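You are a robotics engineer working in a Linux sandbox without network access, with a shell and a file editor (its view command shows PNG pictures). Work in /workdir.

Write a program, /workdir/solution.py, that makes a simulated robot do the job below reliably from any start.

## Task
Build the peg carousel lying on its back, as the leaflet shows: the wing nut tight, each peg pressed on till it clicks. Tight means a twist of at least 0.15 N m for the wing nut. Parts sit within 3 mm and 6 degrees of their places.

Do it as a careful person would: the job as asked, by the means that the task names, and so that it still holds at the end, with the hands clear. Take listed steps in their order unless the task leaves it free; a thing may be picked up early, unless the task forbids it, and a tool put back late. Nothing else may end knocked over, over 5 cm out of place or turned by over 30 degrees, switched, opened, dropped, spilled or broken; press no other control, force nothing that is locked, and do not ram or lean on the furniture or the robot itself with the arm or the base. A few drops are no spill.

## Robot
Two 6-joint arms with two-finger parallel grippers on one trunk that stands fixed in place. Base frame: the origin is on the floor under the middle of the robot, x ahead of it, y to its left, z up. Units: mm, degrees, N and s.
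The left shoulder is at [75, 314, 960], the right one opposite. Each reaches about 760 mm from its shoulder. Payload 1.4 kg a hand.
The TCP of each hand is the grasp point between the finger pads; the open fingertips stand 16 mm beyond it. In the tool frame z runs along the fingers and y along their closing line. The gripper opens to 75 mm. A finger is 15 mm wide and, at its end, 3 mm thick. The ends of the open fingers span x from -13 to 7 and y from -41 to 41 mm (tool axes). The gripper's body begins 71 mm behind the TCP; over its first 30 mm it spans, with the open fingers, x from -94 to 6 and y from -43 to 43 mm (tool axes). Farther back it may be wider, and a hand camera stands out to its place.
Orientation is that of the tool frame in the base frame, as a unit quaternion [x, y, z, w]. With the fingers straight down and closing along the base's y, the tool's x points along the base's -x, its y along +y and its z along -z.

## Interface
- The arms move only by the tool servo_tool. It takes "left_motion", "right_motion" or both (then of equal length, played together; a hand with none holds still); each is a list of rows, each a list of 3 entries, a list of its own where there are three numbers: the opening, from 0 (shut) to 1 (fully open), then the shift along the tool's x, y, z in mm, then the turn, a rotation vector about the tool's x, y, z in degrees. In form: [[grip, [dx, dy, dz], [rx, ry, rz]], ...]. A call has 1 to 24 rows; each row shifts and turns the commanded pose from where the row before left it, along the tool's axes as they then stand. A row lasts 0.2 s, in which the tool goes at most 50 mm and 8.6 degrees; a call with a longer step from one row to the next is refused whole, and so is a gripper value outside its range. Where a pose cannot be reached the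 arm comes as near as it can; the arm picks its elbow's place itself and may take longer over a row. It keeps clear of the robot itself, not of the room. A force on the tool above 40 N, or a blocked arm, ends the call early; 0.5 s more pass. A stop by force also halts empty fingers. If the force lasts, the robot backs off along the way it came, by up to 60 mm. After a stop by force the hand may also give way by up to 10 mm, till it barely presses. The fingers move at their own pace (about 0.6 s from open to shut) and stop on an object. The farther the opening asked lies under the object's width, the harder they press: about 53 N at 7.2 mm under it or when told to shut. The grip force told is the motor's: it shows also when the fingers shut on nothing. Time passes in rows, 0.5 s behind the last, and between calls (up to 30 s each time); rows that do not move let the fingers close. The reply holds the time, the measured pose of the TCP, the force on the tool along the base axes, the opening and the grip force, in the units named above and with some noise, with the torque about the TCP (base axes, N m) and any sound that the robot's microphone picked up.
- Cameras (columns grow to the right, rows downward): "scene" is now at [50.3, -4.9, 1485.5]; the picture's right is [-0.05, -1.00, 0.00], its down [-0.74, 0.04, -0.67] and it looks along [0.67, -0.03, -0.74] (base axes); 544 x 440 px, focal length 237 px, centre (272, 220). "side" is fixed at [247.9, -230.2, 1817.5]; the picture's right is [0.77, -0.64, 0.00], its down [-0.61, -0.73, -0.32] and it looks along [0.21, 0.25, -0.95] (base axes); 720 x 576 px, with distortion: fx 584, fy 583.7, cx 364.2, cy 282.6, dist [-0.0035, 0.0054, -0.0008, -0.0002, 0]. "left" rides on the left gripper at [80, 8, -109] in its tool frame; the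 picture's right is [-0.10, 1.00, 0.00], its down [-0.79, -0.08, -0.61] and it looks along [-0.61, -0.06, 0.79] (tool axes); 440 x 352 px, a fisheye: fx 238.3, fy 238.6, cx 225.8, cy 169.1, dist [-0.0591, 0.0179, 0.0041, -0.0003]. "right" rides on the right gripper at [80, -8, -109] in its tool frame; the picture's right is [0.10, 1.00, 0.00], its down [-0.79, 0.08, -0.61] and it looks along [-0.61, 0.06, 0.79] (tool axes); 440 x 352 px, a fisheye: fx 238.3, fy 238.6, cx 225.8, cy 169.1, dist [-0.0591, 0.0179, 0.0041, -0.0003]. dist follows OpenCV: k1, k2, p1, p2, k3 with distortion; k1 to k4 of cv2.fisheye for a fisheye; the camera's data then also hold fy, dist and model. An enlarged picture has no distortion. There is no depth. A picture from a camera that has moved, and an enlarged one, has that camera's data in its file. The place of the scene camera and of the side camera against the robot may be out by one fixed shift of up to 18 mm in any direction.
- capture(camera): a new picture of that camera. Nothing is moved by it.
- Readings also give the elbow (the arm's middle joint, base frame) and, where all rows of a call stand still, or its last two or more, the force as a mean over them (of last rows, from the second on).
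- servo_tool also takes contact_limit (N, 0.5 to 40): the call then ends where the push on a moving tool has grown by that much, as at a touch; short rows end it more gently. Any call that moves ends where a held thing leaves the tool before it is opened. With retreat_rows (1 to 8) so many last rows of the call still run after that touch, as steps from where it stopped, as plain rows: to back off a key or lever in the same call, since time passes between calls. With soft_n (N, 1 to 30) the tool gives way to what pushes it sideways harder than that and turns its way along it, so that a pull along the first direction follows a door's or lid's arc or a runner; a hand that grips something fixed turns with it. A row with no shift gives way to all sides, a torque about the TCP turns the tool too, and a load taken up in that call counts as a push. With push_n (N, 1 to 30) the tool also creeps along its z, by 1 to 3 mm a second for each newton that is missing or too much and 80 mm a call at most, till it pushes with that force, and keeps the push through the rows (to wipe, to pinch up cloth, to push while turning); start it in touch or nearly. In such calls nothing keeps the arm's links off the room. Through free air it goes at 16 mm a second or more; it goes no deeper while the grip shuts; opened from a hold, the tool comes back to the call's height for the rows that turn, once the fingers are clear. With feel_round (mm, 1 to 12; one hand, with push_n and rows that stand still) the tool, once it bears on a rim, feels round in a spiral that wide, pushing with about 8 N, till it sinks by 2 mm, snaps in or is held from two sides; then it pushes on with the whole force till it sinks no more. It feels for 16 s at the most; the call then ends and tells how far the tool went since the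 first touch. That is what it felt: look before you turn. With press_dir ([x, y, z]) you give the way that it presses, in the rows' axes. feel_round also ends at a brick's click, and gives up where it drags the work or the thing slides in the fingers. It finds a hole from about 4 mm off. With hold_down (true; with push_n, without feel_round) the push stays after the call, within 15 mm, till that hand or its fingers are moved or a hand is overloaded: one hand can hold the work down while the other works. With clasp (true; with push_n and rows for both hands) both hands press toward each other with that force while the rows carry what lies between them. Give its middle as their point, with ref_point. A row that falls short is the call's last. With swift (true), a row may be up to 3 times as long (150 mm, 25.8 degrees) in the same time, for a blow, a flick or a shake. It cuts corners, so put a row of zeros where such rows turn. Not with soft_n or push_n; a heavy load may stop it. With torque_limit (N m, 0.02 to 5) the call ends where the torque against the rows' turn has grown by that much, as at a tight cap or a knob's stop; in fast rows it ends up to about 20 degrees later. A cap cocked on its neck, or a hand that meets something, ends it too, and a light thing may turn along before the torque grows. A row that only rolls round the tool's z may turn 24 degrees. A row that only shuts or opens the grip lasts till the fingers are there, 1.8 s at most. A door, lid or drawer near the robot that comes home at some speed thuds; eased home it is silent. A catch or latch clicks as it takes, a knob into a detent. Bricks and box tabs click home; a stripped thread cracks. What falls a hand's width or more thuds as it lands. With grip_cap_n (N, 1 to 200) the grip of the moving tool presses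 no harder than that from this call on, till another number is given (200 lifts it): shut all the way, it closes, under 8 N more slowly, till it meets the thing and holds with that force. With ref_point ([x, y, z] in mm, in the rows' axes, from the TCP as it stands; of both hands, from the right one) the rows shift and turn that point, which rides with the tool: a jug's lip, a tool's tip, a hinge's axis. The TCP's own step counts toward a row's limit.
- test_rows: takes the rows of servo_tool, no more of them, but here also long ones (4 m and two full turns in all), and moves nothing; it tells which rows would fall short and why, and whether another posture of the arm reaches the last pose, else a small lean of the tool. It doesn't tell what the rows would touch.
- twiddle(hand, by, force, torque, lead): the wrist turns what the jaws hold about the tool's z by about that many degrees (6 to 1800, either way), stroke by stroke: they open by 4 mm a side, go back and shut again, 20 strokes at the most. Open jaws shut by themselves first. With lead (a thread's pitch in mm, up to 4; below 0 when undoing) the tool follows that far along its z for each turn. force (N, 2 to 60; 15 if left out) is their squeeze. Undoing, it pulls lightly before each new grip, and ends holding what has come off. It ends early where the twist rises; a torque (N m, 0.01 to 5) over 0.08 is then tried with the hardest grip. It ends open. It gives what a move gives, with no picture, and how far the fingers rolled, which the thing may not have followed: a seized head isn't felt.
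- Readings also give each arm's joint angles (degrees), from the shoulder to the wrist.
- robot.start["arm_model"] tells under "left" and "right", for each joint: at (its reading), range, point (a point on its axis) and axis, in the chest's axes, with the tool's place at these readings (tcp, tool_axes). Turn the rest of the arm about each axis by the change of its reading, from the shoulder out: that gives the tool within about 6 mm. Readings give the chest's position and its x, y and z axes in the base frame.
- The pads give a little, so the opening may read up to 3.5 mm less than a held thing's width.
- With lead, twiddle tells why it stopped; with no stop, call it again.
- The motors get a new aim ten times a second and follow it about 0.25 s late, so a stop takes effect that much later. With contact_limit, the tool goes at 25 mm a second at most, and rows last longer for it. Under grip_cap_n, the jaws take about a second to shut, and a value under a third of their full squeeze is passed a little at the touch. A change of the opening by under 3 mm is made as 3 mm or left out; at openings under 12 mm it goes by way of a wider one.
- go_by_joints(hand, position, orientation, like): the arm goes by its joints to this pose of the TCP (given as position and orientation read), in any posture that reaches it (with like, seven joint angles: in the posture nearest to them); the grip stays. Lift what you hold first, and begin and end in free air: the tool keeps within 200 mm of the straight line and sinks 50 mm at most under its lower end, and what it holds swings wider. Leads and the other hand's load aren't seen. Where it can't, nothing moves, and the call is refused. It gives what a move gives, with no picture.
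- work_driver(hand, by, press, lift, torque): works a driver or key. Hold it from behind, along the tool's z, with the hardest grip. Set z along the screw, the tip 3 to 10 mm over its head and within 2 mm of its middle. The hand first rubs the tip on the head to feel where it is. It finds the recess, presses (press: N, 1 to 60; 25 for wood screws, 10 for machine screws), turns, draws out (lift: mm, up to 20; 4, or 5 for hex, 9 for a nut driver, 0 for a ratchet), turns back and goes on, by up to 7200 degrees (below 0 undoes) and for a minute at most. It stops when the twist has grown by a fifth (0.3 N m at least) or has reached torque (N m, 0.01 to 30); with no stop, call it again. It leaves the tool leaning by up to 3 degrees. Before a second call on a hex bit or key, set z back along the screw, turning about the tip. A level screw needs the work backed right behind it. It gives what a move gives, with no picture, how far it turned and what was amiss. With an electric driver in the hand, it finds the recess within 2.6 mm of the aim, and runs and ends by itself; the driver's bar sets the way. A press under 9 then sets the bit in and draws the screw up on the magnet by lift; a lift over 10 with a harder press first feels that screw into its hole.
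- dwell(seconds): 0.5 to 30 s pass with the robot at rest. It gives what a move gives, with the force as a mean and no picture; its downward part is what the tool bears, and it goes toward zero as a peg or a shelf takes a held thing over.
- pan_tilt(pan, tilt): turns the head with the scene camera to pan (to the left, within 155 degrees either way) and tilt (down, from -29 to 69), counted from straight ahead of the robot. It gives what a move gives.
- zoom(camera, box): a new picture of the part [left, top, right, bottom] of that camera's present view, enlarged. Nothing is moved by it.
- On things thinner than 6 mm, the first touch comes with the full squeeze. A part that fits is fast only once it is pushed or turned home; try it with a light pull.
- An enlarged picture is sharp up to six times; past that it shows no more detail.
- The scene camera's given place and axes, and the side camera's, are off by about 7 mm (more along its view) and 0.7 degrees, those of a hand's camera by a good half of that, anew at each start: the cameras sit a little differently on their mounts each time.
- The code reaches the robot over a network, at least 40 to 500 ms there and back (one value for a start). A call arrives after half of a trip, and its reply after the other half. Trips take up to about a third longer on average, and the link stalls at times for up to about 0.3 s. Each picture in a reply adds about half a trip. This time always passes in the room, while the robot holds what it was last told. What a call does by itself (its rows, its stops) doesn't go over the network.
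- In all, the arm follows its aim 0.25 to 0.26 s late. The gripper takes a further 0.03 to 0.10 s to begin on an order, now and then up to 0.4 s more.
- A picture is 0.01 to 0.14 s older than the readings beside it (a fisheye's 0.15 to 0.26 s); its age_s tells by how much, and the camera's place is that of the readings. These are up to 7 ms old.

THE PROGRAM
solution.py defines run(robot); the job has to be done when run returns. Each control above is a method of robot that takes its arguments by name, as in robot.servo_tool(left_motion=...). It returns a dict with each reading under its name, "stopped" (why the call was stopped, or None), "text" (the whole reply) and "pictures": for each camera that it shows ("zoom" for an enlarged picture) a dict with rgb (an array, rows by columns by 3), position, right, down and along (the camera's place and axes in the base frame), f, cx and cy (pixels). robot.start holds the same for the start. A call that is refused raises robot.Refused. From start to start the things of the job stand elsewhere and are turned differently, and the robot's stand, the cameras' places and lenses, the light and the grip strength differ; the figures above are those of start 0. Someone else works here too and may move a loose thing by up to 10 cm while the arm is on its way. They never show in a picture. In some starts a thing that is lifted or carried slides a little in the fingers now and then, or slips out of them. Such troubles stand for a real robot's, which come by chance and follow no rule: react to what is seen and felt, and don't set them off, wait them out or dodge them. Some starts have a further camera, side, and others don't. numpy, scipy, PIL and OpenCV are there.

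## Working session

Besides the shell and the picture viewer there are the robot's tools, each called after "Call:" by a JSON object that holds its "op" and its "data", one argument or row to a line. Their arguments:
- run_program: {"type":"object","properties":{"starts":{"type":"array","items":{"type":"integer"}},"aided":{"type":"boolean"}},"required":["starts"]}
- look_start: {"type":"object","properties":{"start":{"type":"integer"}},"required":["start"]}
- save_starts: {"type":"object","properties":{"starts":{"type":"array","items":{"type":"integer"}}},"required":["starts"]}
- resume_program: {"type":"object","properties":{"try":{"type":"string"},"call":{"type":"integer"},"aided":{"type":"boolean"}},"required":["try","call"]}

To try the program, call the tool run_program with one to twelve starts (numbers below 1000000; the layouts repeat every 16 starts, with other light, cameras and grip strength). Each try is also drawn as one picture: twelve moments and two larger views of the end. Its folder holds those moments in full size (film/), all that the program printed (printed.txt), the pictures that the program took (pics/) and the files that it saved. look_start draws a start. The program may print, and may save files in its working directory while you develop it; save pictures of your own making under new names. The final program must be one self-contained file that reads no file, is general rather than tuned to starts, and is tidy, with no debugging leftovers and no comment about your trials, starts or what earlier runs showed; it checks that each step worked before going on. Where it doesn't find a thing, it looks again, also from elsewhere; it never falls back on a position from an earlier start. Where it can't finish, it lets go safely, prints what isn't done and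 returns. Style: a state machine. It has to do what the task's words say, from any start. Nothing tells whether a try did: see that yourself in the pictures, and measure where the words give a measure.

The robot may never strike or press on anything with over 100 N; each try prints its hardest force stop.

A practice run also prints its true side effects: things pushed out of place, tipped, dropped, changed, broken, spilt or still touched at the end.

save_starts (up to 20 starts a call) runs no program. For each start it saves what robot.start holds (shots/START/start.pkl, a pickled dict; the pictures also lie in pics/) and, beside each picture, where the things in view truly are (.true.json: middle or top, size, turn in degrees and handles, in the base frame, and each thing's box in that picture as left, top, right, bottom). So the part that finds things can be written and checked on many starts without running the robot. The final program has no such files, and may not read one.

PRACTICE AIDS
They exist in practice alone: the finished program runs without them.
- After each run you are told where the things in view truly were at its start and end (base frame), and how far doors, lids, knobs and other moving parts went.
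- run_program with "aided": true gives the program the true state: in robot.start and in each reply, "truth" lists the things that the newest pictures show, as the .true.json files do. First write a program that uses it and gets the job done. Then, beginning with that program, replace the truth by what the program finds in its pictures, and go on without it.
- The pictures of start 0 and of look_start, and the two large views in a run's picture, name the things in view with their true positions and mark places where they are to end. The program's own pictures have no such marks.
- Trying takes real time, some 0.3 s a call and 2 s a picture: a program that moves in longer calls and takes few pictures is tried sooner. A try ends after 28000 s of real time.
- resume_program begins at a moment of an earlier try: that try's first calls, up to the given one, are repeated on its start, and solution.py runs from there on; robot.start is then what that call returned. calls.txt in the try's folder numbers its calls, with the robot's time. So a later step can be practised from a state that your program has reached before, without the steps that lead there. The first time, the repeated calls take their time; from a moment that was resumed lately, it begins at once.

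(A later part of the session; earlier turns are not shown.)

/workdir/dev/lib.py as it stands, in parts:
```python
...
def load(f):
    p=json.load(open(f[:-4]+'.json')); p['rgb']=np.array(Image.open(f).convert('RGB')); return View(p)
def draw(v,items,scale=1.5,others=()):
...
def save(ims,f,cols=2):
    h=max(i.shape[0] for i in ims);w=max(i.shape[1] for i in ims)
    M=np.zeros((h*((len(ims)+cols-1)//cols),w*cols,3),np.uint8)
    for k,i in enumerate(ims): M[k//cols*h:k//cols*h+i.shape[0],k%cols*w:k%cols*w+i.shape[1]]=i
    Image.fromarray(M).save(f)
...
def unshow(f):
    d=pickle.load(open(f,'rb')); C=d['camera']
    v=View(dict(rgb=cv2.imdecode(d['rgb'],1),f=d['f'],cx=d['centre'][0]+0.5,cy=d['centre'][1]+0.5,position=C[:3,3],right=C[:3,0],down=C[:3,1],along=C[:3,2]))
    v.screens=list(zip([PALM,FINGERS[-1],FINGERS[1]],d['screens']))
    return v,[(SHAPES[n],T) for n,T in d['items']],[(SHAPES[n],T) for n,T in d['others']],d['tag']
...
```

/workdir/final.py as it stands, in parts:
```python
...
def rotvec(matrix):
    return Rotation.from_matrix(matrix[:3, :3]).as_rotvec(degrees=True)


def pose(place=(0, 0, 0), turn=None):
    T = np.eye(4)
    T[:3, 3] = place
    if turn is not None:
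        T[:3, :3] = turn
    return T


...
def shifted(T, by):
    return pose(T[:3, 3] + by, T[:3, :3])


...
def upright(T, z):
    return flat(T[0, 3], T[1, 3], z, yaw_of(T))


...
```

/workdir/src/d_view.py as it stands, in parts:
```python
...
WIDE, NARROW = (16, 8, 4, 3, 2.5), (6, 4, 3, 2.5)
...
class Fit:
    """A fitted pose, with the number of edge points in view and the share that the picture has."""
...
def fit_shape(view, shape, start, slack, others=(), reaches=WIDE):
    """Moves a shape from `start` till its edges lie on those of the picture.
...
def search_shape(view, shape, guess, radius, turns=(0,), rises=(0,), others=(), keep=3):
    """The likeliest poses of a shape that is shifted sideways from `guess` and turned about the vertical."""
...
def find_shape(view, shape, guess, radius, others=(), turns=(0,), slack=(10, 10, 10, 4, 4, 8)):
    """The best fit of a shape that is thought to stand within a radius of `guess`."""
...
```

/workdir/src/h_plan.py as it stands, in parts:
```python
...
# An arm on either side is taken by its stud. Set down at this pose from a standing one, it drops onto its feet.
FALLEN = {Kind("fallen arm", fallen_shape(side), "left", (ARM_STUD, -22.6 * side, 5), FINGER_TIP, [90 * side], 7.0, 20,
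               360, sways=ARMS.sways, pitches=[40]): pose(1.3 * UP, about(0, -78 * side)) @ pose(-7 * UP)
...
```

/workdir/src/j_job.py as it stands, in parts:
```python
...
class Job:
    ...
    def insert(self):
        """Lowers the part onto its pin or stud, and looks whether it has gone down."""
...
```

```bash
cd /workdir && awk -F'[][]' '($2>=148 && $2<=175) || ($2>=235 && $2<=260)' runs/073_start205/log.txt | cut -c1-150; python - <<'E'
import pickle,numpy as np
np.set_printoptions(precision=1,suppress=True,linewidth=200)
for c in pickle.load(open('/workdir/runs/073_start205/calls.pkl','rb')):
    if 148<=c[0]<=172: print(c[0],c[3]-c[2],c[4],c[6])
E
```

```text
[148]   steer [0.7 0.7 1.2] -0.32 0.55 [ 0.  -0.1 -0. ]
[149]   steer [-1.3 -0.  -0.1] -0.14 0.25 [ 0.4 -0.2 -0. ]
[150] descent fallen arm 138.04 [-1.1 -0.6 -1.6] [0.1 0.5 0.2] [-0.2 -0.7 -0.   0.8 -0.2 -0.1]
[150]   steer [ 0.5  0.5 -1.9] 0.61 0.32 [-0.7 -0.1  0. ]
[151]   steer [ 0.4  0.  -1.8] 0.60 0.13 [-0.7  0.1  0. ]
[152]   steer [-1.8  0.6 -1.9] 0.27 0.17 [ 0.2 -0.4  0. ]
[153]   steer [-2.   0.8 -2.2] 0.30 0.45 [ 0.2 -0.6  0. ]
[154]   steer [-3.5  0.5 -1.6] -0.02 0.34 [ 0.9 -0.6  0. ]
[155]   steer [-3.5  0.3 -1.6] -0.01 0.36 [ 0.9 -0.6  0. ]
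[156]   steer [-3.5  0.4 -1.7] 0.01 0.35 [ 0.8 -0.6  0. ]
[157]   steer [-3.4  0.4 -1.8] 0.02 0.49 [ 0.8 -0.6  0. ]
[158]   steer [-3.4  0.3 -1.8] 0.03 0.44 [ 0.8 -0.6  0. ]
[159]   steer [-3.5 -0.4 -1.9] 0.09 0.50 [ 0.8 -0.4  0. ]
[160]   steer [-3.5 -0.4 -2. ] 0.12 0.51 [ 0.8 -0.4  0. ]
[161]   steer [-3.5 -0.4 -2. ] 0.12 0.51 [ 0.8 -0.4  0. ]
[162]   steer [-3.6 -0.  -2. ] 0.08 0.59 [ 0.9 -0.5 -0. ]
[163]   steer [-3.5 -0.1 -2. ] 0.10 0.59 [ 0.8 -0.5 -0. ]
[164] grasp error [-3.5  2.   0.3] [ 0.  -0.4  0.2]
[165] width 5.30
[165] STATE put_back
[165] put back [429.6 410.7] -122.18 at [347.6 314.2] 27.00 [ 32.9  42.3  98.8  40.1  39.4 -83.1]
[167]   steer [4.8 1.8 1.2] -0.51 0.18 [-0.8  0.4 -0. ]
[168]   steer [1.2 0.2 3.3] -0.60 0.33 [ 0.3  0.2 -0. ]
[169]   steer [3.1 1.5 1. ] -0.44 0.46 [-0.5  0.1 -0. ]
[170]   steer [1.4 0.  0.3] -0.04 0.10 [-0.3  0.3 -0. ]
[171]   steer [ 1.1 -0.   0.7] -0.11 0.05 [-0.1  0.2 -0. ]
[175] STATE survey
[235]   steer [2.4 0.2 1.5] -0.19 0.22 [-0.4  0.2  0. ]
[236] descent fallen arm 108.39 [-3.  -0.4 -0.6] [-0.1 -0.5  0.1] [-0.1 -0.3  0.   0.2  0.5 -0.1]
[236]   steer [-0.6  1.8 -2.4] 0.29 0.22 [-0.2 -0.7  0. ]
[237]   steer [-0.6  2.3 -2.3] 0.23 0.43 [-0.2 -0.9  0. ]
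[238]   steer [-0.8  2.1 -2.6] 0.29 0.35 [-0.2 -0.8  0. ]
[239]   steer [-0.6  2.7 -2.1] 0.16 0.55 [-0.1 -1.   0. ]
[240]   steer [-0.8  2.8 -2.3] 0.18 0.69 [-0.1 -1.1  0. ]
[241]   steer [-0.8  3.  -2.3] 0.16 0.81 [-0.1 -1.2  0. ]
[242]   steer [-0.8  3.  -2.3] 0.17 0.88 [-0.1 -1.2  0. ]
[243]   steer [-0.8  2.7 -2.3] 0.20 0.73 [-0.1 -1.   0. ]
[244]   steer [-0.7  2.5 -2.2] 0.20 0.64 [-0.1 -0.9  0. ]
[245]   steer [-0.8  2.7 -2.3] 0.19 0.76 [-0.1 -1.1  0. ]
[246]   steer [-0.8  2.5 -2.2] 0.18 0.78 [-0.1 -1.   0. ]
[247]   steer [-0.9  2.3 -2.4] 0.24 0.67 [-0.1 -0.9  0. ]
[248]   steer [-0.8  2.5 -2.3] 0.21 0.89 [-0.1 -1.   0. ]
[249]   steer [-0.9  2.7 -2.3] 0.19 0.98 [-0.1 -1.   0. ]
[250] grasp error [-3.6 -0.6  0. ] [ 0.2 -0.1  0.1]
[251] width 5.60
[251] STATE put_back
[251] put back [363.9 247.7] 29.47 at [351.2 292.6] -3.00 [-22.8  51.4  80.2  59.8 -34.2  66.2]
[253]   steer [1.8 0.  1.9] -0.38 0.29 [-0.  -0.2  0. ]
[254]   steer [-0.7  0.1  0.8] -0.07 0.13 [ 0.2  0.1 -0. ]
[255]   steer [ 0.7 -0.6 -0.7] -0.02 0.20 [-0.2  0.1  0. ]
[256]   steer [-0.  -0.   0.3] -0.04 0.15 [0.1 0.  0. ]
[260] STATE survey
148 [ 0.1 -0.   0.1 -0.2  0.1 -0.1] [-0.4 -0.6 -0.3] 29.1
149 [ 0.1  0.   0.2  0.1 -0.  -0.1] [-0.3  0.5 -0.4] 29.1
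150 [ 0.2  0.7  0.  -0.8  0.2  0.1] [-2.4 -0.4  3.8] 29.1
151 [-0.   0.6 -0.1 -0.4 -0.2 -0.1] [-2.4 -0.9  5. ] 29.1
152 [ 0.1  0.3  0.1  0.3 -0.3  0. ] [-2.4 -0.5  2.6] 29.4
153 [ 0.1  0.1 -0.2  0.5 -0.4  0.2] [-1.8 -0.1  0.7] 29.1
154 [ 0.1 -0.   0.3  0.2 -0.3 -0. ] [-0.4  0.9  2. ] 29.1
155 [-0.  -0.   0.   0.8 -0.7 -0. ] [-1.   0.9  2.1] 29.1
156 [ 0.   0.  -0.   0.9 -0.6  0. ] [-0.8 -0.5  0.9] 29.1
157 [ 0.   0.   0.1  0.6 -0.6 -0.1] [-0.2 -0.5  1.9] 29.1
158 [ 0.   0.  -0.1  1.  -0.5  0. ] [-0.7 -1.5  1. ] 29.1
159 [-0.1 -0.   0.1  0.7 -0.6 -0. ] [-0.5 -1.6 -0.3] 29.1
160 [ 0.   0.   0.   0.8 -0.4  0. ] [-0.8 -0.4 -0.4] 29.1
161 [ 0.   0.  -0.   0.8 -0.4  0. ] [ 0.   0.2 -0.7] 29.1
162 [ 0.  -0.   0.1  0.7 -0.5 -0.1] [-0.5 -0.2 -1.3] 29.1
163 [-0.   0.  -0.   0.8 -0.5 -0. ] [-0.3 -0.3 -0.7] 29.1
164 [ 0.1  0.1  0.   0.7 -0.2  0.1] [ 0.4  0.  -0.8] 29.1
165 [ 0.   0.1 -0.1  1.  -0.2  0.2] [ 0.2 -0.4 -0.2] 5.3
166 [ 0.4  1.  -0.8  0.4  1.  -1.4] [-3.6 -3.4  1. ] 5.3
167 [ 0.1 -0.4 -0.1 -0.7  0.3 -0.5] [ 0.7 -1.3  0.4] 5.3
168 [ 0.  -0.3 -0.2  0.6  0.3 -0.2] [ 1.5  1.1 -0.5] 5.3
169 [-0.  -0.  -0.4 -0.  -0.1  0.1] [ 1.3  1.2 -1.1] 5.3
170 [ 0.  -0.1  0.2 -0.5  0.1 -0.2] [ 2.2  2.2 -0.9] 5.3
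171 [-0.  -0.  -0.1 -0.   0.2 -0. ] [ 0.2  1.1 -0.8] 5.3
172 [ 0.2  0.8 -0.  -0.8 -1.   0.3] [-0.7 -0.4  2.5] 5.3
```

```bash
cd /workdir && cat runs/065_start205/printed.txt; ls runs/065_start205/film; wc -l runs/065_start205/calls.txt; cat /tmp/map.py; cat tools/sheet.py
```

```text
fetch: the fingers have missed the arm
fetch: the fingers have missed the arm
fetch: a part is not where it was seen before
fetch: a part is not where it was seen before
fetch: a part is not where it was seen before
rearrange: a part is not where it was seen before
fetch: a part is not where it was seen before
fetch: a part is not where it was seen before
Not done: arm, disc, wing nut, peg, peg, peg, peg, peg, peg, tightening the wing nut
00_0s.png
01_40s.png
02_94s.png
03_136s.png
04_199s.png
05_277s.png
06_419s.png
07_574s.png
08_677s.png
09_795s.png
10_938s.png
11_1029s.png
540 runs/065_start205/calls.txt
import sys,glob,os
d='/workdir/runs/'+sys.argv[1]
calls=[l.split() for l in open(d+'/calls.txt')]
calls=[c for c in calls if c[3] in('zoom','capture')]
pics=sorted({int(os.path.basename(f).split('_')[0]) for f in glob.glob(d+'/pics/*.png')}-{0})
print(len(calls),len(pics))
print(' '.join(f'{c[0]}@{float(c[1]):.0f}={p}' for c,p in zip(calls,pics) if float(sys.argv[2])<float(c[1])<float(sys.argv[3])))
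import sys,glob
from PIL import Image,ImageDraw
d=glob.glob(f'/workdir/runs/{sys.argv[1]}*')[0]; ids=[a for a in sys.argv[2:] if not a.startswith('-')]
cols=int(([a[2:] for a in sys.argv if a.startswith('-c')] or [4])[0])
ims=[]
for i in ids:
    im=Image.open(glob.glob(f'{d}/pics/{int(i):03d}_*.png')[0]).convert('RGB'); ImageDraw.Draw(im).text((4,4),i,fill=(255,0,0)); ims.append(im)
w=max(i.width for i in ims);h=max(i.height for i in ims)
M=Image.new('RGB',(w*cols,h*((len(ims)+cols-1)//cols)))
for k,i in enumerate(ims): M.paste(i,(k%cols*w,k//cols*h))
M.save('/workdir/v/a.png')
```

```bash
cd /workdir && python - <<'E'
from PIL import Image,ImageDraw
import glob
fs=sorted(glob.glob('runs/065_start205/film/*.png'))[5:]+sorted(glob.glob('runs/073_start205/film/*.png'))[4:8]
ims=[]
for f in fs:
    im=Image.open(f).convert('RGB'); w,h=im.size
    im=im.crop((int(w*.15),int(h*.25),int(w*.85),int(h*.8))); ImageDraw.Draw(im).text((4,4),f.split('/')[-1],fill=(255,0,0)); ims.append(im)
print(ims[0].size)
w,h=ims[0].size
M=Image.new('RGB',(w*3,h*4))
for k,i in enumerate(ims): M.paste(i,(k%3*w,k//3*h))
M.save('v/a.png')
E
python /tmp/map.py 065_start205 250 1100
```

```text
(448, 220)
170 170
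137@251=165 141@260=169 143@262=172 156@289=186 157@290=187 158@292=188 159@292=189 160@293=190 161@294=191 165@309=196 166@310=197 169@317=200 180@342=213 186@362=220 187@363=221 190@371=224 192@373=226 200@390=235 201@391=236 202@392=237 209@402=245 210@403=246 213@407=249 214@408=250 218@413=254 222@424=259 224@426=261 238@452=276 239@452=277 240@454=278 255@477=294 256@478=295 261@485=300 262@486=301 266@492=306 267@492=307 270@497=310 271@498=311 273@501=313 274@502=314 278@508=318 282@518=323 294@550=336 298@561=340 302@568=344 303@569=345 326@609=370 327@610=371 328@611=372 344@635=388 345@636=389 350@643=395 351@643=396 354@649=399 355@649=400 357@652=402 358@653=403 362@658=407 365@664=410 366@665=411 371@677=417 372@678=418 373@680=419 374@680=420 375@681=421 376@682=422 380@698=426 381@699=427 384@706=430 398@732=445 401@738=448 402@739=449 407@752=454 408@752=455 409@754=456 410@755=457 411@755=458 412@757=459 416@770=463 417@771=464 420@776=467 431@800=479 434@807=482 435@808=483 440@819=488 441@820=489 442@822=490 443@822=491 444@823=492 445@824=493 449@837=497 450@838=498 453@844=501 466@869=515 469@877=518 470@878=519 475@891=524 476@891=525 477@893=526 478@894=527 479@895=528 480@896=529 484@912=533 485@913=534 488@919=537 499@941=549 502@948=552 503@949=553 508@961=558 509@962=559 510@964=560 511@964=561 512@965=562 513@966=563 517@982=567 518@983=568 521@988=571 533@1012=583 536@1018=587 537@1019=588
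```

View /workdir/v/a.png

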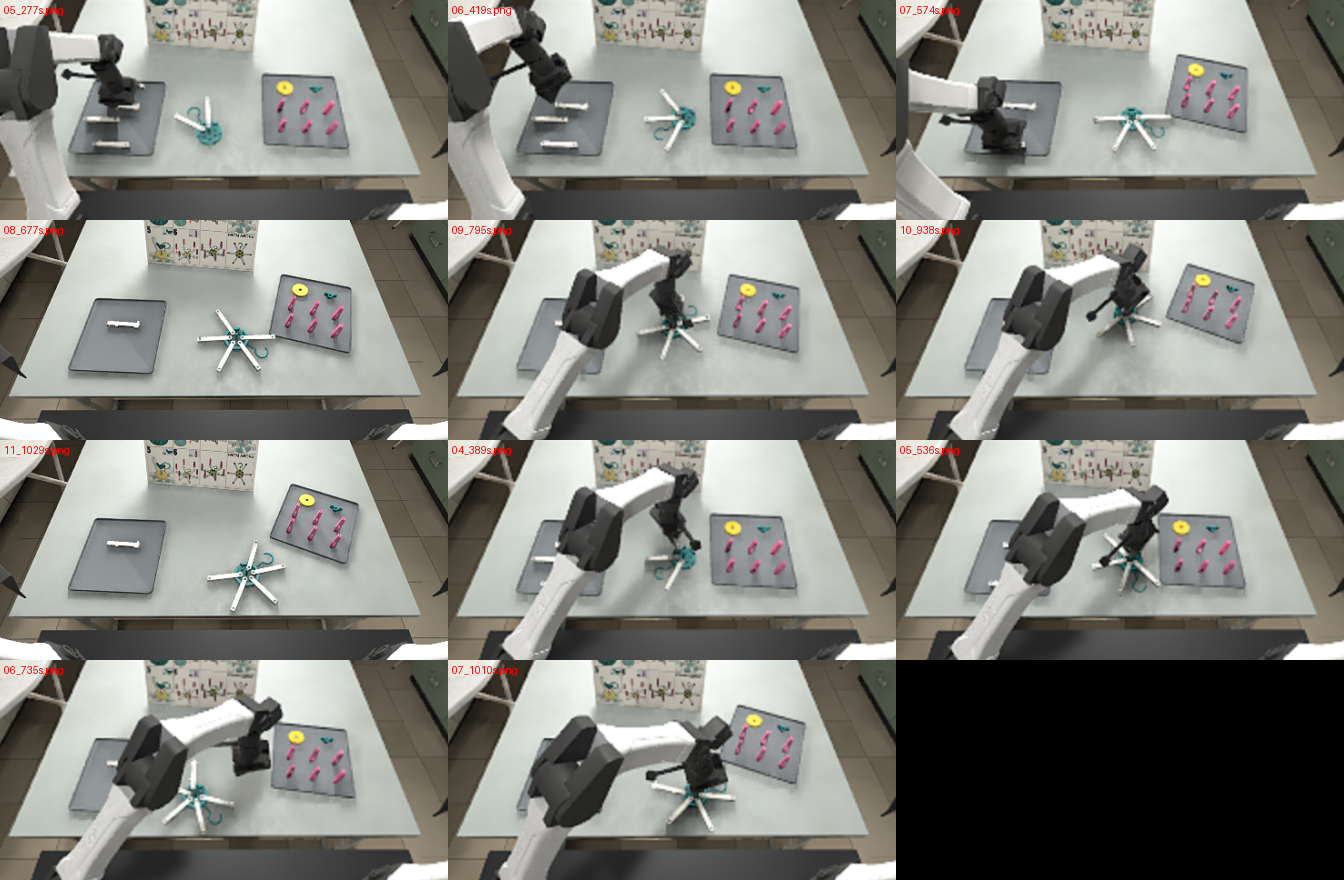

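```bash
cd /workdir && python - <<'E'
import sys; sys.path.insert(0,'tools'); from ed import *
sub('src/h_plan.py','(ARM_STUD, -22.6 * side, 5)','(ARM_STUD, -22.6 * side, 6)')
E
grep -n "22.6" src/h_plan.py; tail -3 runs/061_start198/calls.txt runs/053_start180/calls.txt 2>/dev/null || (tail -n3 runs/061_start198/calls.txt; tail -n3 runs/053_start180/calls.txt)
```

```text
49:FALLEN = {Kind("fallen arm", fallen_shape(side), "left", (ARM_STUD, -22.6 * side, 6), FINGER_TIP, [90 * side], 7.0, 20,
570 887.0 s servo_tool
571 892.5 s servo_tool
572 896.8 s servo_tool
536 815.4 s servo_tool
537 820.8 s servo_tool
538 823.9 s servo_tool
```

Call:
{"op": "resume_program", "data": {
  "try": "061_start198",
  "call": 572,
  "aided": true
}}

```text
start 198: the program ran to its end; ended at 1255 s after 203 calls; force stops 0; side effects: none; picture: runs/074_start198/film.png
truly, at the start (base frame, mm): carousel hub middle [584.0, -132.0, 761.0], turned -67.0 degrees; carousel arm middle [415.0, 192.0, 758.0], turned -89.0 degrees; carousel arm middle [458.0, 193.0, 758.0], turned -89.0 degrees; carousel arm middle [501.0, 193.0, 758.0], turned -89.0 degrees; carousel arm middle [544.0, 194.0, 758.0], turned -89.0 degrees; carousel arm middle [587.0, 194.0, 758.0], turned -89.0 degrees; carousel arm middle [630.0, 195.0, 758.0], turned -89.0 degrees; locking disc middle [576.0, -353.0, 749.0], turned -85.0 degrees; swivel peg middle [414.0, -342.0, 781.0], turned -85.0 degrees; swivel peg middle [421.0, -417.0, 781.0], turned -85.0 degrees; swivel peg middle [427.0, -491.0, 781.0], turned -85.0 degrees; swivel peg middle [484.0, -336.0, 781.0], turned -85.0 degrees; swivel peg middle [491.0, -410.0, 781.0], turned -85.0 degrees; swivel peg middle [497.0,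 -485.0, 781.0], turned -85.0 degrees; wing nut middle [585.0, -457.0, 755.0], turned -85.0 degrees; arm tray middle [523.0, 194.0, 746.0], turned -89.0 degrees
truly, at the end (base frame, mm): carousel hub middle [421.0, -46.0, 761.0], turned 24.0 degrees; carousel arm middle [493.0, -118.0, 754.0], turned -34.0 degrees; carousel arm middle [378.0, -40.0, 754.0], turned 146.0 degrees; carousel arm middle [442.0, -10.0, 754.0], turned 86.0 degrees; carousel arm middle [498.0, -50.0, 754.0], turned 26.0 degrees; carousel arm middle [430.0, -148.0, 754.0], turned -95.0 degrees; carousel arm middle [479.0, 242.0, 751.0], turned 3.0 degrees; locking disc middle [576.0, -353.0, 749.0], turned -85.0 degrees; swivel peg middle [414.0, -342.0, 781.0], turned -85.0 degrees; swivel peg middle [421.0, -417.0, 781.0], turned -85.0 degrees; swivel peg middle [427.0, -491.0, 781.0], turned -85.0 degrees; swivel peg middle [484.0, -336.0, 781.0], turned -85.0 degrees; swivel peg middle [491.0, -410.0, 781.0], turned -85.0 degrees; swivel peg middle [497.0, -485.0, 781.0], turned -85.0 degrees; wing nut middle [585.0, -457.0, 755.0], turned -85.0 degrees; peg tray middle [506.0, -409.0, 746.0], turned -85.0 degrees
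stand_up: the fingers have missed the fallen arm
stand_up: the fingers have missed the fallen arm
stand_up: the fingers have missed the fallen arm
stand_up: the fingers have missed the fallen arm
Not done: arm, disc, wing nut, peg, peg, peg, peg, peg, peg, tightening the wing nut
real 183 s, cpu 56 s
```

```bash
cd /workdir && grep -v "  steer\|reset\|spot [123]\|swings\|seated" runs/074_start198/log.txt | cut -c1-170 | head -90; cat tools/multi.py
```

```text
[3] STATE survey
[5] mount [  75.6    6.8 -100.1] 0.95
[7] mount [  82.7  -13.3 -110.3] 0.98
[13] hub 1.44 0.85 449 [2.9 1.8 1.9] [-0.1  0.4 -0.6]
[14] spot 4 [(0.92, 1)]
[14] STATE plan
[14] SWING hub 436 -80 84 |   2   2   2   2   1   . | nut 
[14] plan arm [0.8] [426.5 -85. ] 84.40 site [429. -87.] 39.10 edge 316.00
[14] STATE locate
[19] sight 0.77 647 raw [ 9.2 -0.5  5.1] now [13.8  8.8] 1.08 zero [ 0.   0.1  0.4  1.5 -1.1  0.1]
[19] STATE fetch
[19] STATE stand_up
[19] STATE rearrange
[22] sight 0.95 307 raw [-3.9 -4.3 -2.7] now [-4.1 -4.4] 0.61 zero [ 0.  -1.5  0.2  3.  -1.   0.2]
[22] grasp fallen arm [600.4 255.7] 2.70 35.30 [9. 0. 0.]
[24] sight 0.91 287 raw [ 0.6 -0.3  3.8] now [ 1.5 -1.6] -0.37 zero [ 0.  -1.6  0.2  3.  -0.2  1. ]
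[26] descent fallen arm 39.19 [ 0.1 -0.6 -1.6] [ 0.  -0.4  0.2] [ 0.  -0.1 -0.1  0.4  0.1  0. ]
[27] grasp error [ 0.3  0.4 -1.6] [-0.1 -0.1 -0. ]
[28] width 13.30
[28] STATE put_back
[28] put back [601.9 254. ] -101.46 at [432.8 227.9] -0.00 [-7.3 56.9 56.5 65.1  0.2 -8.3]
[35] STATE survey
[43] hub 1.47 0.86 441 [1.6 1.5 1.7] [-0.3  0.1 -0.3]
[44] spot 4 [(0.94, 1)]
[44] STATE plan
[44] plan arm [0.7] [438.6 -78.2] 84.65 site [441. -81.] 35.32 edge 328.00
[44] STATE locate
[49] sight 0.78 645 raw [-1.8  2.   1.3] now [-0.8  3.6] -0.57 zero [ 0.  -1.8  0.4  3.3 -0.4  1.2]
[49] STATE fetch
[49] STATE stand_up
[52] sight 0.81 361 raw [-4.3  8.1  7.4] now [-3.9  9.7] -4.87 zero [-0.  -1.1  0.7  1.9 -0.9  2.6]
[52] grasp fallen arm [428.  241.8] 5.15 29.00 [-31.3 -31.3 -86. ]
[56] sight 0.76 357 raw [1.7 1.8 5.1] now [2.  2.7] -1.63 zero [-0.  -0.4  0.6  1.  -1.   3.7]
[59] descent fallen arm 51.67 [ 0.3 -0.6 -0.7] [-0.1  0.5  0.1] [-0.1 -0.1 -0.1  0.3 -0.5  0. ]
[59] grasp error [ 0.3 -0.6 -0.7] [0.3 0.5 0. ]
[60] width 0.00
[60] TROUBLE the fingers have missed the fallen arm
[60] STATE recover
[61] TRUTH [('carousel hub', [421.0, -46.0, 761.0], 24.0, 0), ('carousel arm', [493.0, -118.0, 754.0], -34.0, 0), ('carousel arm', [378.0, -40.0, 754.0], 146.0, 0), ('car
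[64] STATE survey
[72] hub 1.45 0.89 444 [2.2 0.6 1.9] [-0.1  0.2 -0.4]
[73] spot 4 [(0.96, 1)]
[73] STATE plan
[73] plan arm [0.1] [435.6 -69.7] 84.57 site [438. -72.] 60.78 edge 326.00
[73] STATE locate
[78] sight 0.78 627 raw [ 5.9 -9.5  1.8] now [ 4.8 -8. ] -2.80 zero [-0.  -0.4  0.8  1.2 -0.6  3.8]
[78] STATE fetch
[78] STATE stand_up
[81] sight 0.81 373 raw [-7.5 13.2  3. ] now [-7.6 13.7] -6.24 zero [-0.  -0.2  1.   0.7 -0.9  3.8]
[81] grasp fallen arm [428.4 243. ] 9.19 29.00 [-31.3 -31.3 -86. ]
[85] sight 0.77 354 raw [1.4 1.4 3.2] now [1.4 1.8] -0.83 zero [-0.   0.2  0.9  0.3 -1.1  4.2]
[87] descent fallen arm 50.81 [ 1.4 -2.9 -0. ] [ 0.6  0.6 -0.4] [-0.  -0.   0.1  0.4 -0.6 -0. ]
[90] grasp error [ 0.4 -0.9  0.4] [ 0.3  0.3 -0. ]
[91] width 0.00
[91] TROUBLE the fingers have missed the fallen arm
[91] STATE recover
[92] TRUTH [('carousel hub', [421.0, -46.0, 761.0], 24.0, 0), ('carousel arm', [493.0, -118.0, 754.0], -34.0, 0), ('carousel arm', [378.0, -40.0, 754.0], 146.0, 0), ('car
[95] STATE survey
[103] hub 1.45 0.85 442 [1.  1.2 1.7] [-0.3  0.2 -0.4]
[104] spot 4 [(0.92, 1)]
[104] STATE plan
[104] plan arm [0.] [436.8 -70.9] 84.62 site [438. -75.] 29.59 edge 326.00
[104] STATE locate
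[109] sight 0.79 619 raw [ 5.3 -8.3  1.5] now [ 4.1 -7.3] -3.16 zero [-0.   0.4  1.1  0.1 -0.7  4.2]
[109] STATE fetch
[109] STATE stand_up
[112] sight 0.80 358 raw [-7.5 16.9  3.3] now [-7.5 17.3] -7.78 zero [-0.   0.5  1.3 -0.3 -0.9  4.3]
[112] grasp fallen arm [428.4 246. ] 13.69 29.00 [-31.3 -31.3 -86. ]
[116] sight 0.78 357 raw [ 1.4 -0.4  3.1] now [ 1.5 -0. ] -0.07 zero [-0.   0.9  1.3 -0.9 -1.   4.6]
[119] descent fallen arm 49.00 [ 2.1 -1.2  0.2] [0.4 0.8 0.1] [ 0.   0.2 -0.3  0.4 -0.6  0.1]
[120] grasp error [ 1.2 -1.2  0.7] [ 0.3  0.3 -0.2]
[121] width 0.00
[121] TROUBLE the fingers have missed the fallen arm
[121] STATE recover
[122] TRUTH [('carousel hub', [421.0, -46.0, 761.0], 24.0, 0), ('carousel arm', [493.0, -118.0, 754.0], -34.0, 0), ('carousel arm', [378.0, -40.0, 754.0], 146.0, 0), ('ca
[125] STATE survey
[133] hub 1.47 0.87 443 [2.4 1.2 1.5] [-0.3  0.4 -0.3]
[134] spot 4 [(0.94, 1)]
[134] STATE plan
[134] plan arm [0.] [437.  -69.5] 84.65 site [438. -72.] 35.11 edge 326.00
[134] STATE locate
[139] sight 0.79 624 raw [  5.8 -10.5   1.7] now [ 4.5 -9.3] -3.53 zero [-0.   1.2  1.7 -1.2 -0.6  4.6]
[139] STATE fetch
[139] STATE stand_up
[142] sight 0.80 356 raw [-8.7 -3.8 -6.7] now [-8.4 -5.3] -6.99 zero [-0.   1.   1.2 -0.1  0.4  4.5]
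[142] grasp fallen arm [428.6 222.7] 16.14 29.00 [-31.3 -31.3 -86. ]
[145] sight 0.86 375 raw [-0.   1.1 -2.8] now [0.1 0.8] 0.43 zero [-0.   0.5  1.5  0.1  0.5  4.2]
[148] descent fallen arm 55.72 [-2.1  1.6 -4.7] [-0.3  0.8  0.4] [-0.  -0.7 -0.1  0.3 -0.5  0. ]
[162] grasp error [-3.6  1.5 -2. ] [-0.3 -0.4  0.4]
[163] width 0.00
import sys,glob; sys.path.insert(0,'/workdir/dev')
from lib import *
# multi.py RUN start:call ...   (last dbg picture at or before the call)
ims=[]; sc=float([a[2:] for a in sys.argv if a.startswith('-x')][0]) if any(a.startswith('-x') for a in sys.argv) else 0.7
for a in [a for a in sys.argv[2:] if not a.startswith('-')]:
    s,n=a.split(':'); fs=[f for f in sorted(glob.glob(f'/workdir/runs/{sys.argv[1]}_start{s}/dbg_*.pkl')) if int(f.split('dbg_')[1][:4])<=int(n)]
    v,items,others,tag=unshow(fs[-1]); im=draw(v,items,sc,others); cv2.putText(im,f'{a} {tag}',(4,14),0,0.5,(255,0,0),1); ims.append(im)
save(ims,'/workdir/v/a.png',min(len(ims),int(1600/max(i.shape[1] for i in ims))))
```

```bash
cd /workdir && python tools/multi.py 074 198:52 198:56 198:81 198:85 198:142 198:145 -x1.1; python tools/multi.py 073 205:143 205:146 205:232 205:234 -x1.1 && cp v/a.png v/b.png && python tools/multi.py 074 198:52 198:56 198:81 198:85 198:142 198:145 -x1.1; grep TRUTH runs/074_start198/log.txt | sed 's/.*(.carousel arm., \(\[[^]]*751.0\]\), \([^)]*\)).*/\1 \2/'
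```

```text
[479.0, 239.0, 751.0] 0.0, 90
[479.0, 239.0, 751.0] 0.0, 90
[479.0, 239.0, 751.0] 0.0, 90
[474.0, 209.0, 751.0] -30.0, 90
```

View /workdir/v/a.png

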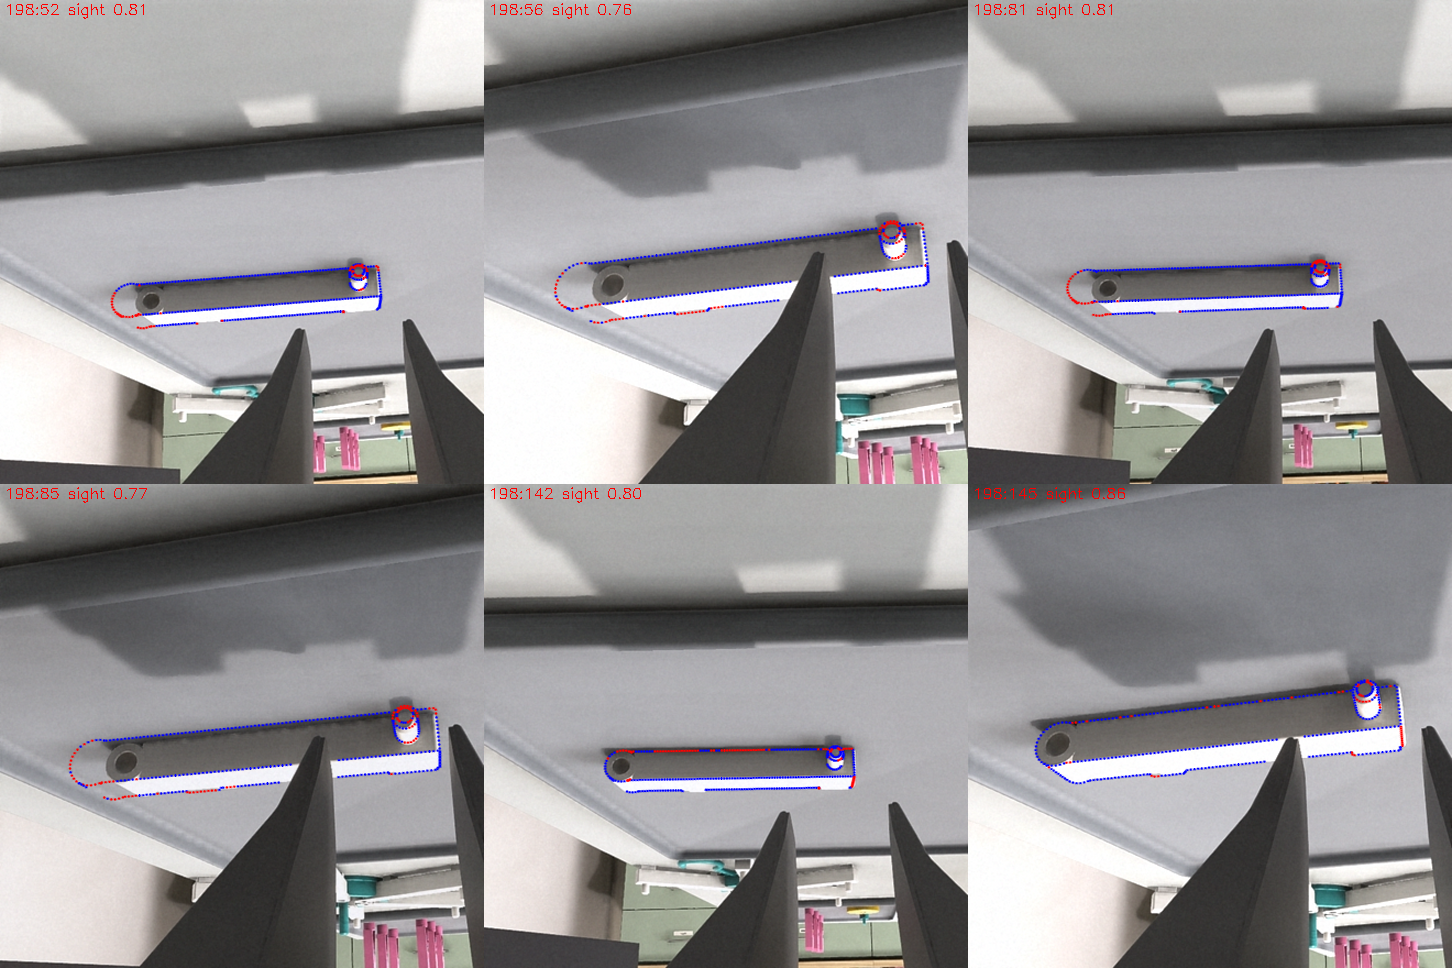

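```bash
cd /workdir && cat src/d_view.py
```

```text
# ---------------------------------------------------------------------------------------------
# Pictures, and fitting shapes to their edges
# ---------------------------------------------------------------------------------------------
WIDE, NARROW = (16, 8, 4, 3, 2.5), (6, 4, 3, 2.5)


class View:
    """A picture without distortion, with the pose of its camera."""

    def __init__(self, picture, camera=None):
        self.rgb = np.ascontiguousarray(picture["rgb"][..., :3], np.float32)
        self.f = picture["f"]
        self.centre = np.array([picture["cx"], picture["cy"]]) - 0.5
        axes = np.array([picture["right"], picture["down"], picture["along"]]).T
        given = pose(picture["position"], Rotation.from_matrix(axes).as_matrix())
        self.camera = given if camera is None else camera
        self.size = np.array(self.rgb.shape[1::-1])
        self.screens = []

    def project(self, points):
        local = apply(inv(self.camera), points)
        return self.f * local[..., :2] / np.maximum(local[..., 2:], 1e-3) + self.centre

    def rays(self, pixels):
        pixels = np.asarray(pixels, float)
        local = np.concatenate([(pixels - self.centre) / self.f, np.ones(pixels.shape[:-1] + (1,))], -1)
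        return unit(local) @ self.camera[:3, :3].T

    def contains(self, pixels, margin=0):
        return np.all((pixels >= margin) & (pixels <= self.size - 1 - margin), axis=-1)

    def sample(self, pixels, image=None):
        pixels = np.asarray(pixels, np.float32)
        return cv2.remap(self.rgb if image is None else image, pixels[..., 0], pixels[..., 1],
                         cv2.INTER_LINEAR, borderMode=cv2.BORDER_REPLICATE)


def zoom_box(lens, local, least=40):
    """The square part of a camera's whole picture that holds these points (in the camera's axes)."""
    sideways = np.linalg.norm(local[:, :2], axis=1) + 1e-9
    angle = np.minimum(np.arctan2(sideways, local[:, 2]), 1.2)
    if lens.get("model") == "fisheye":
        bent = angle * np.polyval(np.r_[lens["dist"][::-1], 1], angle ** 2)
    else:
        bent = np.tan(angle)
    pixels = lens["f"] * local[:, :2] * (bent / sideways)[:, None] + (lens["cx"], lens["cy"])
    size = np.array(lens["rgb"].shape[1::-1])
    low, high = np.clip(pixels.min(0), 0, size), np.clip(pixels.max(0), 0, size)
    half = np.minimum(max((high - low).max(), least) / 2, size / 2)
    middle = np.clip((low + high) / 2, half, size - half)
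    return [float(v) for v in np.r_[middle - half, middle + half]]


class Edges:
    """The visible edge points of a posed shape, with the contrast to be expected across each."""

    def __init__(self, view, shape, T, others=(), coarse=False, most=700):
        outline_only = coarse and shape.colour in CHROMA
        eye = apply(inv(T), view.camera[:3, 3])
        point, along, n1, n2 = shape.edges.transpose(1, 0, 2)
        front1, front2 = ((unit(eye - point) * n).sum(1) > 0 for n in (n1, n2))
        sharp = (n1 * n2).sum(1) < 0.9
        keep = (front1 != front2) | (front1 & sharp & (not outline_only))
        keep &= view.contains(view.project(apply(T, point)), 4)
        index = np.flatnonzero(keep)
        index = index[np.linspace(0, len(index) - 1, min(len(index), 2 * most)).astype(int)]
        point, along, is_rim = point[index], along[index], shape.is_rim[index]
        world = apply(T, point)
        pixel = view.project(world)
        tangent = view.project(apply(T, point + 0.1 * along)) - pixel
        across = unit(tangent)[:, ::-1] * (1, -1)
        distance = np.linalg.norm(world - view.camera[:3, 3], axis=1)
        things = [(shape, T)] + list(others) + view.screens
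        steps = np.array([0, -1, 1, -3, 3])[:, None, None]
        hits = cast_all(things, view.camera[:3, 3], view.rays((pixel + steps * across).reshape(-1, 2)))
        depth, normal, colour = (a.reshape((5, len(index)) + a.shape[1:]) for a in hits)
        seen = (depth[0] > distance - 0.4) & np.all(depth[3:] > distance - 6, axis=0)
        seen &= ~np.any(colour == HIDDEN, axis=0)
        seen &= np.linalg.norm(tangent, axis=1) > 0.025 * view.f / distance
        own = colour[1:3] == shape.colour
        outline = own[0] != own[1]
        crease = own[0] & own[1] & ((normal[1] * normal[2]).sum(1) < 0.9)
        light = normal[1:3, :, 2]
        self.weights = np.zeros((len(index), 3))
        self.signed = np.ones(len(index), bool)
        inward = np.where(own[1], 1.0, -1.0)
        if shape.colour in CHROMA:
            self.weights[outline] = np.outer(inward, CHROMA[shape.colour])[outline]
        elif shape.colour == BLACK:
            self.weights[outline] = -inward[outline, None] / 3
            crease[:] = False
        else:
            self.weights[outline] = inward[outline, None] / 3
            self.signed[outline] = np.where(own[1], light[1], light[0])[outline] > 0.6
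        self.weights[crease] = np.where(light[1] > light[0], 1.0, -1.0)[crease, None] / 3
        self.signed[crease] = np.abs(light[1] - light[0])[crease] > 0.2
        to_top = view.project(apply(T, point - 0.1 * n2[index] * (1, 1, 0))) - pixel
        self.weights[is_rim] = np.sign((to_top * across).sum(1))[is_rim, None] / 3
        self.signed[is_rim] = True
        use = seen & (outline | ((crease | is_rim) & (not outline_only)))
        self.point, self.along = point[use], along[use]
        self.weights, self.signed = self.weights[use], self.signed[use]

    def locate(self, view, T):
        pixel = view.project(apply(T, self.point))
        tangent = unit(view.project(apply(T, self.point + 0.1 * self.along)) - pixel)
        return pixel, tangent, tangent[:, ::-1] * (1, -1)

    def search(self, view, T, reach):
        """Where the picture has its best fitting edge across each point, and how strong it is."""
        pixel, tangent, across = self.locate(view, T)
        step = 0.5 if reach < 8 else 1.0
        offsets = np.arange(-reach - 3, reach + 3.01, step)
        line = pixel[:, None] + offsets[:, None] * across[:, None]
        rgb = sum(view.sample(line + k * tangent[:, None]) for k in (-1.3, 0, 1.3)) / 3
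        slope = ndimage.gaussian_filter1d(np.einsum("nkc,nc->nk", rgb, self.weights),
                                          0.9 / step, axis=1, order=1) / step
        slope = np.where(self.signed[:, None], slope, np.abs(slope))
        contrast = slope / (ndimage.uniform_filter1d(rgb.mean(2), int(5 / step), axis=1) + 25)
        peak = (slope > np.roll(slope, 1, 1)) & (slope >= np.roll(slope, -1, 1)) & (np.abs(offsets) <= reach)
        merit = peak * np.sqrt(np.clip(contrast, 0, 0.1)) * np.exp(-(offsets / reach) ** 2)
        best = np.clip(merit.argmax(1), 1, len(offsets) - 2)
        rows = np.arange(len(best))
        before, at, after = (slope[rows, best + k] for k in (-1, 0, 1))
        fine = np.clip(0.5 * (before - after) / np.minimum(before - 2 * at + after, -1e-6), -1, 1)
        strength = np.where(merit[rows, best] > 0, np.clip((contrast[rows, best] - 0.006) / 0.03, 0, 1), 0)
        return pixel + (offsets[best] + fine * step)[:, None] * across, across, strength


class Fit:
    """A fitted pose, with the number of edge points in view and the share that the picture has."""

    def __init__(self, T, count=0, share=0.0, spread=None):
        self.T, self.count, self.share = T, count, share
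        self.spread = np.eye(6) * 1e4 if spread is None else spread

    def good(self, share=0.55, count=40):
        return self.share >= share and self.count >= count

    def merit(self):
        return self.share * self.count / (self.count + 20)

    def surplus(self):
        """How many more edge points were found than missed."""
        return self.count * (2 * self.share - 1)


def fit_shape(view, shape, start, slack, others=(), reaches=WIDE):
    """Moves a shape from `start` till its edges lie on those of the picture.

    `slack` is how far it may stray: mm along, then degrees about, its own axes. A seventh unknown,
    `bleed`, is by how many pixels light areas spread into dark ones."""
    T = start.copy()
    stiffness = np.diag(np.r_[1 / np.square(slack), 4.0])
    for reach in reaches:
        edges = Edges(view, shape, T, others, reach > 6)
        if len(edges.point) < 12:
            return Fit(T)
        bright, bleed = edges.signed * np.sign(edges.weights.sum(1).round(3)), 0.0
        for _ in range(2):
            target, across, strength = edges.search(view, T, reach)
            for narrowing in (1.0, 0.7, 0.5, 0.5):
                local = apply(inv(view.camera) @ T, edges.point)
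                pixel = view.f * local[:, :2] / local[:, 2:] + view.centre
                miss = ((target - pixel) * across).sum(1) - bleed * bright
                pull = np.c_[across, -(across * local[:, :2]).sum(1) / local[:, 2]] * view.f / local[:, 2:]
                pull = pull @ view.camera[:3, :3].T @ T[:3, :3]
                J = np.c_[pull, np.radians(np.cross(edges.point, pull)), bright]
                weight = strength * np.clip(1 - (miss / (reach * narrowing * 1.3)) ** 2, 0, 1) ** 2
                weight = weight / (0.35 * reach) ** 2 * min(1.0, 150 / len(miss))
                off = inv(start) @ T
                H = J.T @ (J * weight[:, None]) + stiffness
                move = np.linalg.solve(H, J.T @ (weight * miss) - stiffness @ np.r_[off[:3, 3], rotvec(off), bleed])
                T, bleed = T @ pose(move[:3], rot(move[3:6])), bleed + move[6]
    found = (np.abs(miss) < 1.3) & (strength > 0.1)
    share = found.mean()
    eye = found[edges.point[:, 0] < ARM_EYE]
    if shape is ARM and len(eye) >= 15:  # An arm's long sides match wherever it lies along them; its eye does not.
        share = min(share, 1.3 * eye.mean())
    return Fit(T, len(found), share, np.linalg.inv(H)[:6, :6])


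def search_shape(view, shape, guess, radius, turns=(0,), rises=(0,), others=(), keep=3):
    """The likeliest poses of a shape that is shifted sideways from `guess` and turned about the vertical."""
    middle = apply(guess, shape.middle)
    scale = view.f / np.linalg.norm(middle - view.camera[:3, 3])
    blur = max(1.5 * scale, 1.2)
    smooth = cv2.GaussianBlur(view.rgb, (0, 0), blur)
    tone = smooth @ np.float32(CHROMA.get(shape.colour, (1 / 3, 1 / 3, 1 / 3)))
    slope = np.dstack(np.gradient(tone)[::-1]) * blur / (smooth.mean(2, keepdims=True) + 25)
    slope = np.float32(slope / (np.linalg.norm(slope, axis=2, keepdims=True) + 0.03))
    slope[[0, -1]] = slope[:, [0, -1]] = 0
    steps = np.arange(-radius, radius + 0.1, 2.0)
    grid = np.array([(x, y, 0) for x in steps for y in steps if np.hypot(x, y) <= radius + 0.1])
    found = []
    for turn, rise in itertools.product(turns, rises):
        T = pose(middle + rise * UP, rot(turn * UP)) @ pose(-middle) @ guess
        edges = Edges(view, shape, T, others, coarse=True, most=130)
        if len(edges.point) < 10:
            continue
        across = edges.locate(view, T)[2]
        sign = np.sign(edges.weights @ CHROMA.get(shape.colour, (1, 1, 1)))
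        pixels = view.project(apply(T, edges.point) + grid[:, None])
        response = (view.sample(pixels, slope) * across).sum(2) * sign
        score = np.where(edges.signed, response, 0.7 * np.abs(response)).sum(1) / (len(sign) + 10)
        for _ in range(keep):
            best = score.argmax()
            found.append((score[best], shifted(T, grid[best])))
            score[np.linalg.norm(grid - grid[best], axis=1) < 8] = -1
    chosen = []
    for score, T in sorted(found, key=lambda item: -item[0]):
        if len(chosen) < keep and all(shape.distance(T, other) > 6 for other in chosen):
            chosen.append(T)
    return chosen


def find_shape(view, shape, guess, radius, others=(), turns=(0,), slack=(10, 10, 10, 4, 4, 8)):
    """The best fit of a shape that is thought to stand within a radius of `guess`."""
    best = fit_shape(view, shape, guess, slack, others) if radius < 10 else Fit(guess)
    if best.good(0.7):
        return best
    starts = search_shape(view, shape, guess, max(radius, 4), turns, (-8, 0, 8) if radius > 20 else (0,), others)
    first, second = (WIDE, NARROW) if radius >= 10 else (NARROW, WIDE)
    for enough, reaches, turn in ((0.8, first, 0), (0.6, second, 0), (0.6, NARROW, -7), (0.6, NARROW, 7)):
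        for start in starts if turn == 0 else [best.T @ flat(0, 0, 0, turn)]:
            if not best.good(enough):
                best = max(best, fit_shape(view, shape, start, slack, others, reaches), key=Fit.merit)
    return best
```

```bash
cd /workdir && python - <<'E'
import sys; sys.path.insert(0,'tools'); from ed import *
sub('src/d_view.py',"""    if shape is ARM and len(eye) >= 15:  # An arm's long sides match wherever it lies along them; its eye does not.
""","""    if shape.colour == WHITE and len(eye) >= 15:  # An arm's long sides match anywhere along them; its eye does not.
""")
E
cat > /tmp/t_f3.py <<'E'
import sys,glob; sys.path.insert(0,'/workdir/dev')
from lib import *
ims=[]
for run,ns in (('074_start198',(52,56,81,85,112,116,142,145)),('073_start205',(143,146,232,234))):
  for n in ns:
    f=sorted(glob.glob(f'/workdir/runs/{run}/dbg_{n:04d}_*.pkl'))[-1]
    v,items,others,tag=unshow(f); sh,T=items[0]
    g=upright(T,744.)
    t=time.time()
    fit=find_shape(v,sh,g,25,others,(-4,0,4))
    d=fit.T@pose((96,0,7))
    # exhaustive
    best=Fit(g)
    for r in (-10,-5,0,5,10):
        for S in search_shape(v,sh,shifted(g,r*UP),20,(-8,-4,0,4,8),(0,),others,keep=2):
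            best=max(best,fit_shape(v,sh,S,(10,10,10,4,4,8),others,NARROW),key=Fit.merit)
    e=best.T@pose((96,0,7))
    print(run,n,tag,(T@pose((96,0,7)))[:3,3],'| new %.2f'%fit.share,d[:3,3],rotvec(fit.T@inv(g)),'| best %.2f'%best.share,e[:3,3],rotvec(best.T@inv(g)))
    ims.append(draw(v,[(sh,fit.T)],0.9,others))
save(ims,'/workdir/v/a.png',4)
E
python /tmp/t_f3.py
```

```text
074_start198 52 sight 0.81 [523.6 235.5 755.1] | new 0.69 [534.1 236.1 755.2] [-1.   2.3 -0.6] | best 0.76 [527.5 242.1 757.6] [ 0.1 -3.2 12.3]
074_start198 56 sight 0.76 [525.5 235.8 753.8] | new 0.82 [522.8 215.4 745.6] [-1.6  1.8 -0.6] | best 0.88 [525.1 215.2 745.6] [-2.2 -1.   5.5]
074_start198 81 sight 0.81 [524.2 234.2 753.7] | new 0.74 [528.5 240.2 756.4] [-1.1 -4.8 11.7] | best 0.79 [523.  213.7 745.2] [-0.5  0.5 -0.8]
074_start198 85 sight 0.77 [525.4 235.  753.1] | new 0.60 [528.8 239.9 755.3] [ 0.1 -3.5  9.2] | best 0.80 [522.8 215.4 745.4] [-1.3  0.9 -0.4]
074_start198 112 sight 0.80 [523.9 234.5 753.1] | new 0.76 [529.4 242.6 757. ] [-1.1 -5.3 13.5] | best 0.83 [522.6 212.9 744.2] [-0.9  0.8 -0.1]
074_start198 116 sight 0.78 [525.3 234.6 752.8] | new 0.62 [529.1 239.8 755.1] [ 0.8 -3.7  9.5] | best 0.79 [523.  213.7 744.4] [-2.1 -0.6  3.4]
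074_start198 142 sight 0.80 [523.7 213.9 744.4] | new 0.80 [523.6 213.8 744.4] [ 0.2 -0.  -0.1] | best 0.89 [524.9 208.8 742.7] [-1.6 -1.2  3. ]
074_start198 145 sight 0.86 [524.2 214.7 747.2] | new 0.86 [524.2 214.6 747.1] [-3.2  1.   0. ] | best 0.86 [524.2 214.7 747.2] [-3.1  1.   0. ]
073_start205 143 sight 0.90 [380.9 325.3 747.4] | new 0.91 [378.9 327.7 748.5] [ 0.6 -1.4  1.9] | best 0.91 [378.8 327.8 748.6] [ 0.6 -1.4  1.8]
073_start205 146 sight 0.92 [376.9 328.7 752.6] | new 0.68 [377.3 327.5 752.2] [-0.4 -1.  -1.9] | best 0.93 [376.9 328.6 752.6] [ 0.5 -1.2  0. ]
073_start205 232 sight 0.93 [451.  292.3 746.1] | new 0.93 [451.  292.3 746.1] [-0.9 -1.9  0. ] | best 0.93 [451.1 292.3 746.1] [-0.9 -1.9  0. ]
073_start205 234 sight 0.88 [447.4 295.  750.2] | new 0.90 [446.2 295.6 750.6] [-1.4  0.9 -2. ] | best 0.90 [446.2 295.6 750.6] [-1.4  0.9 -2. ]
```

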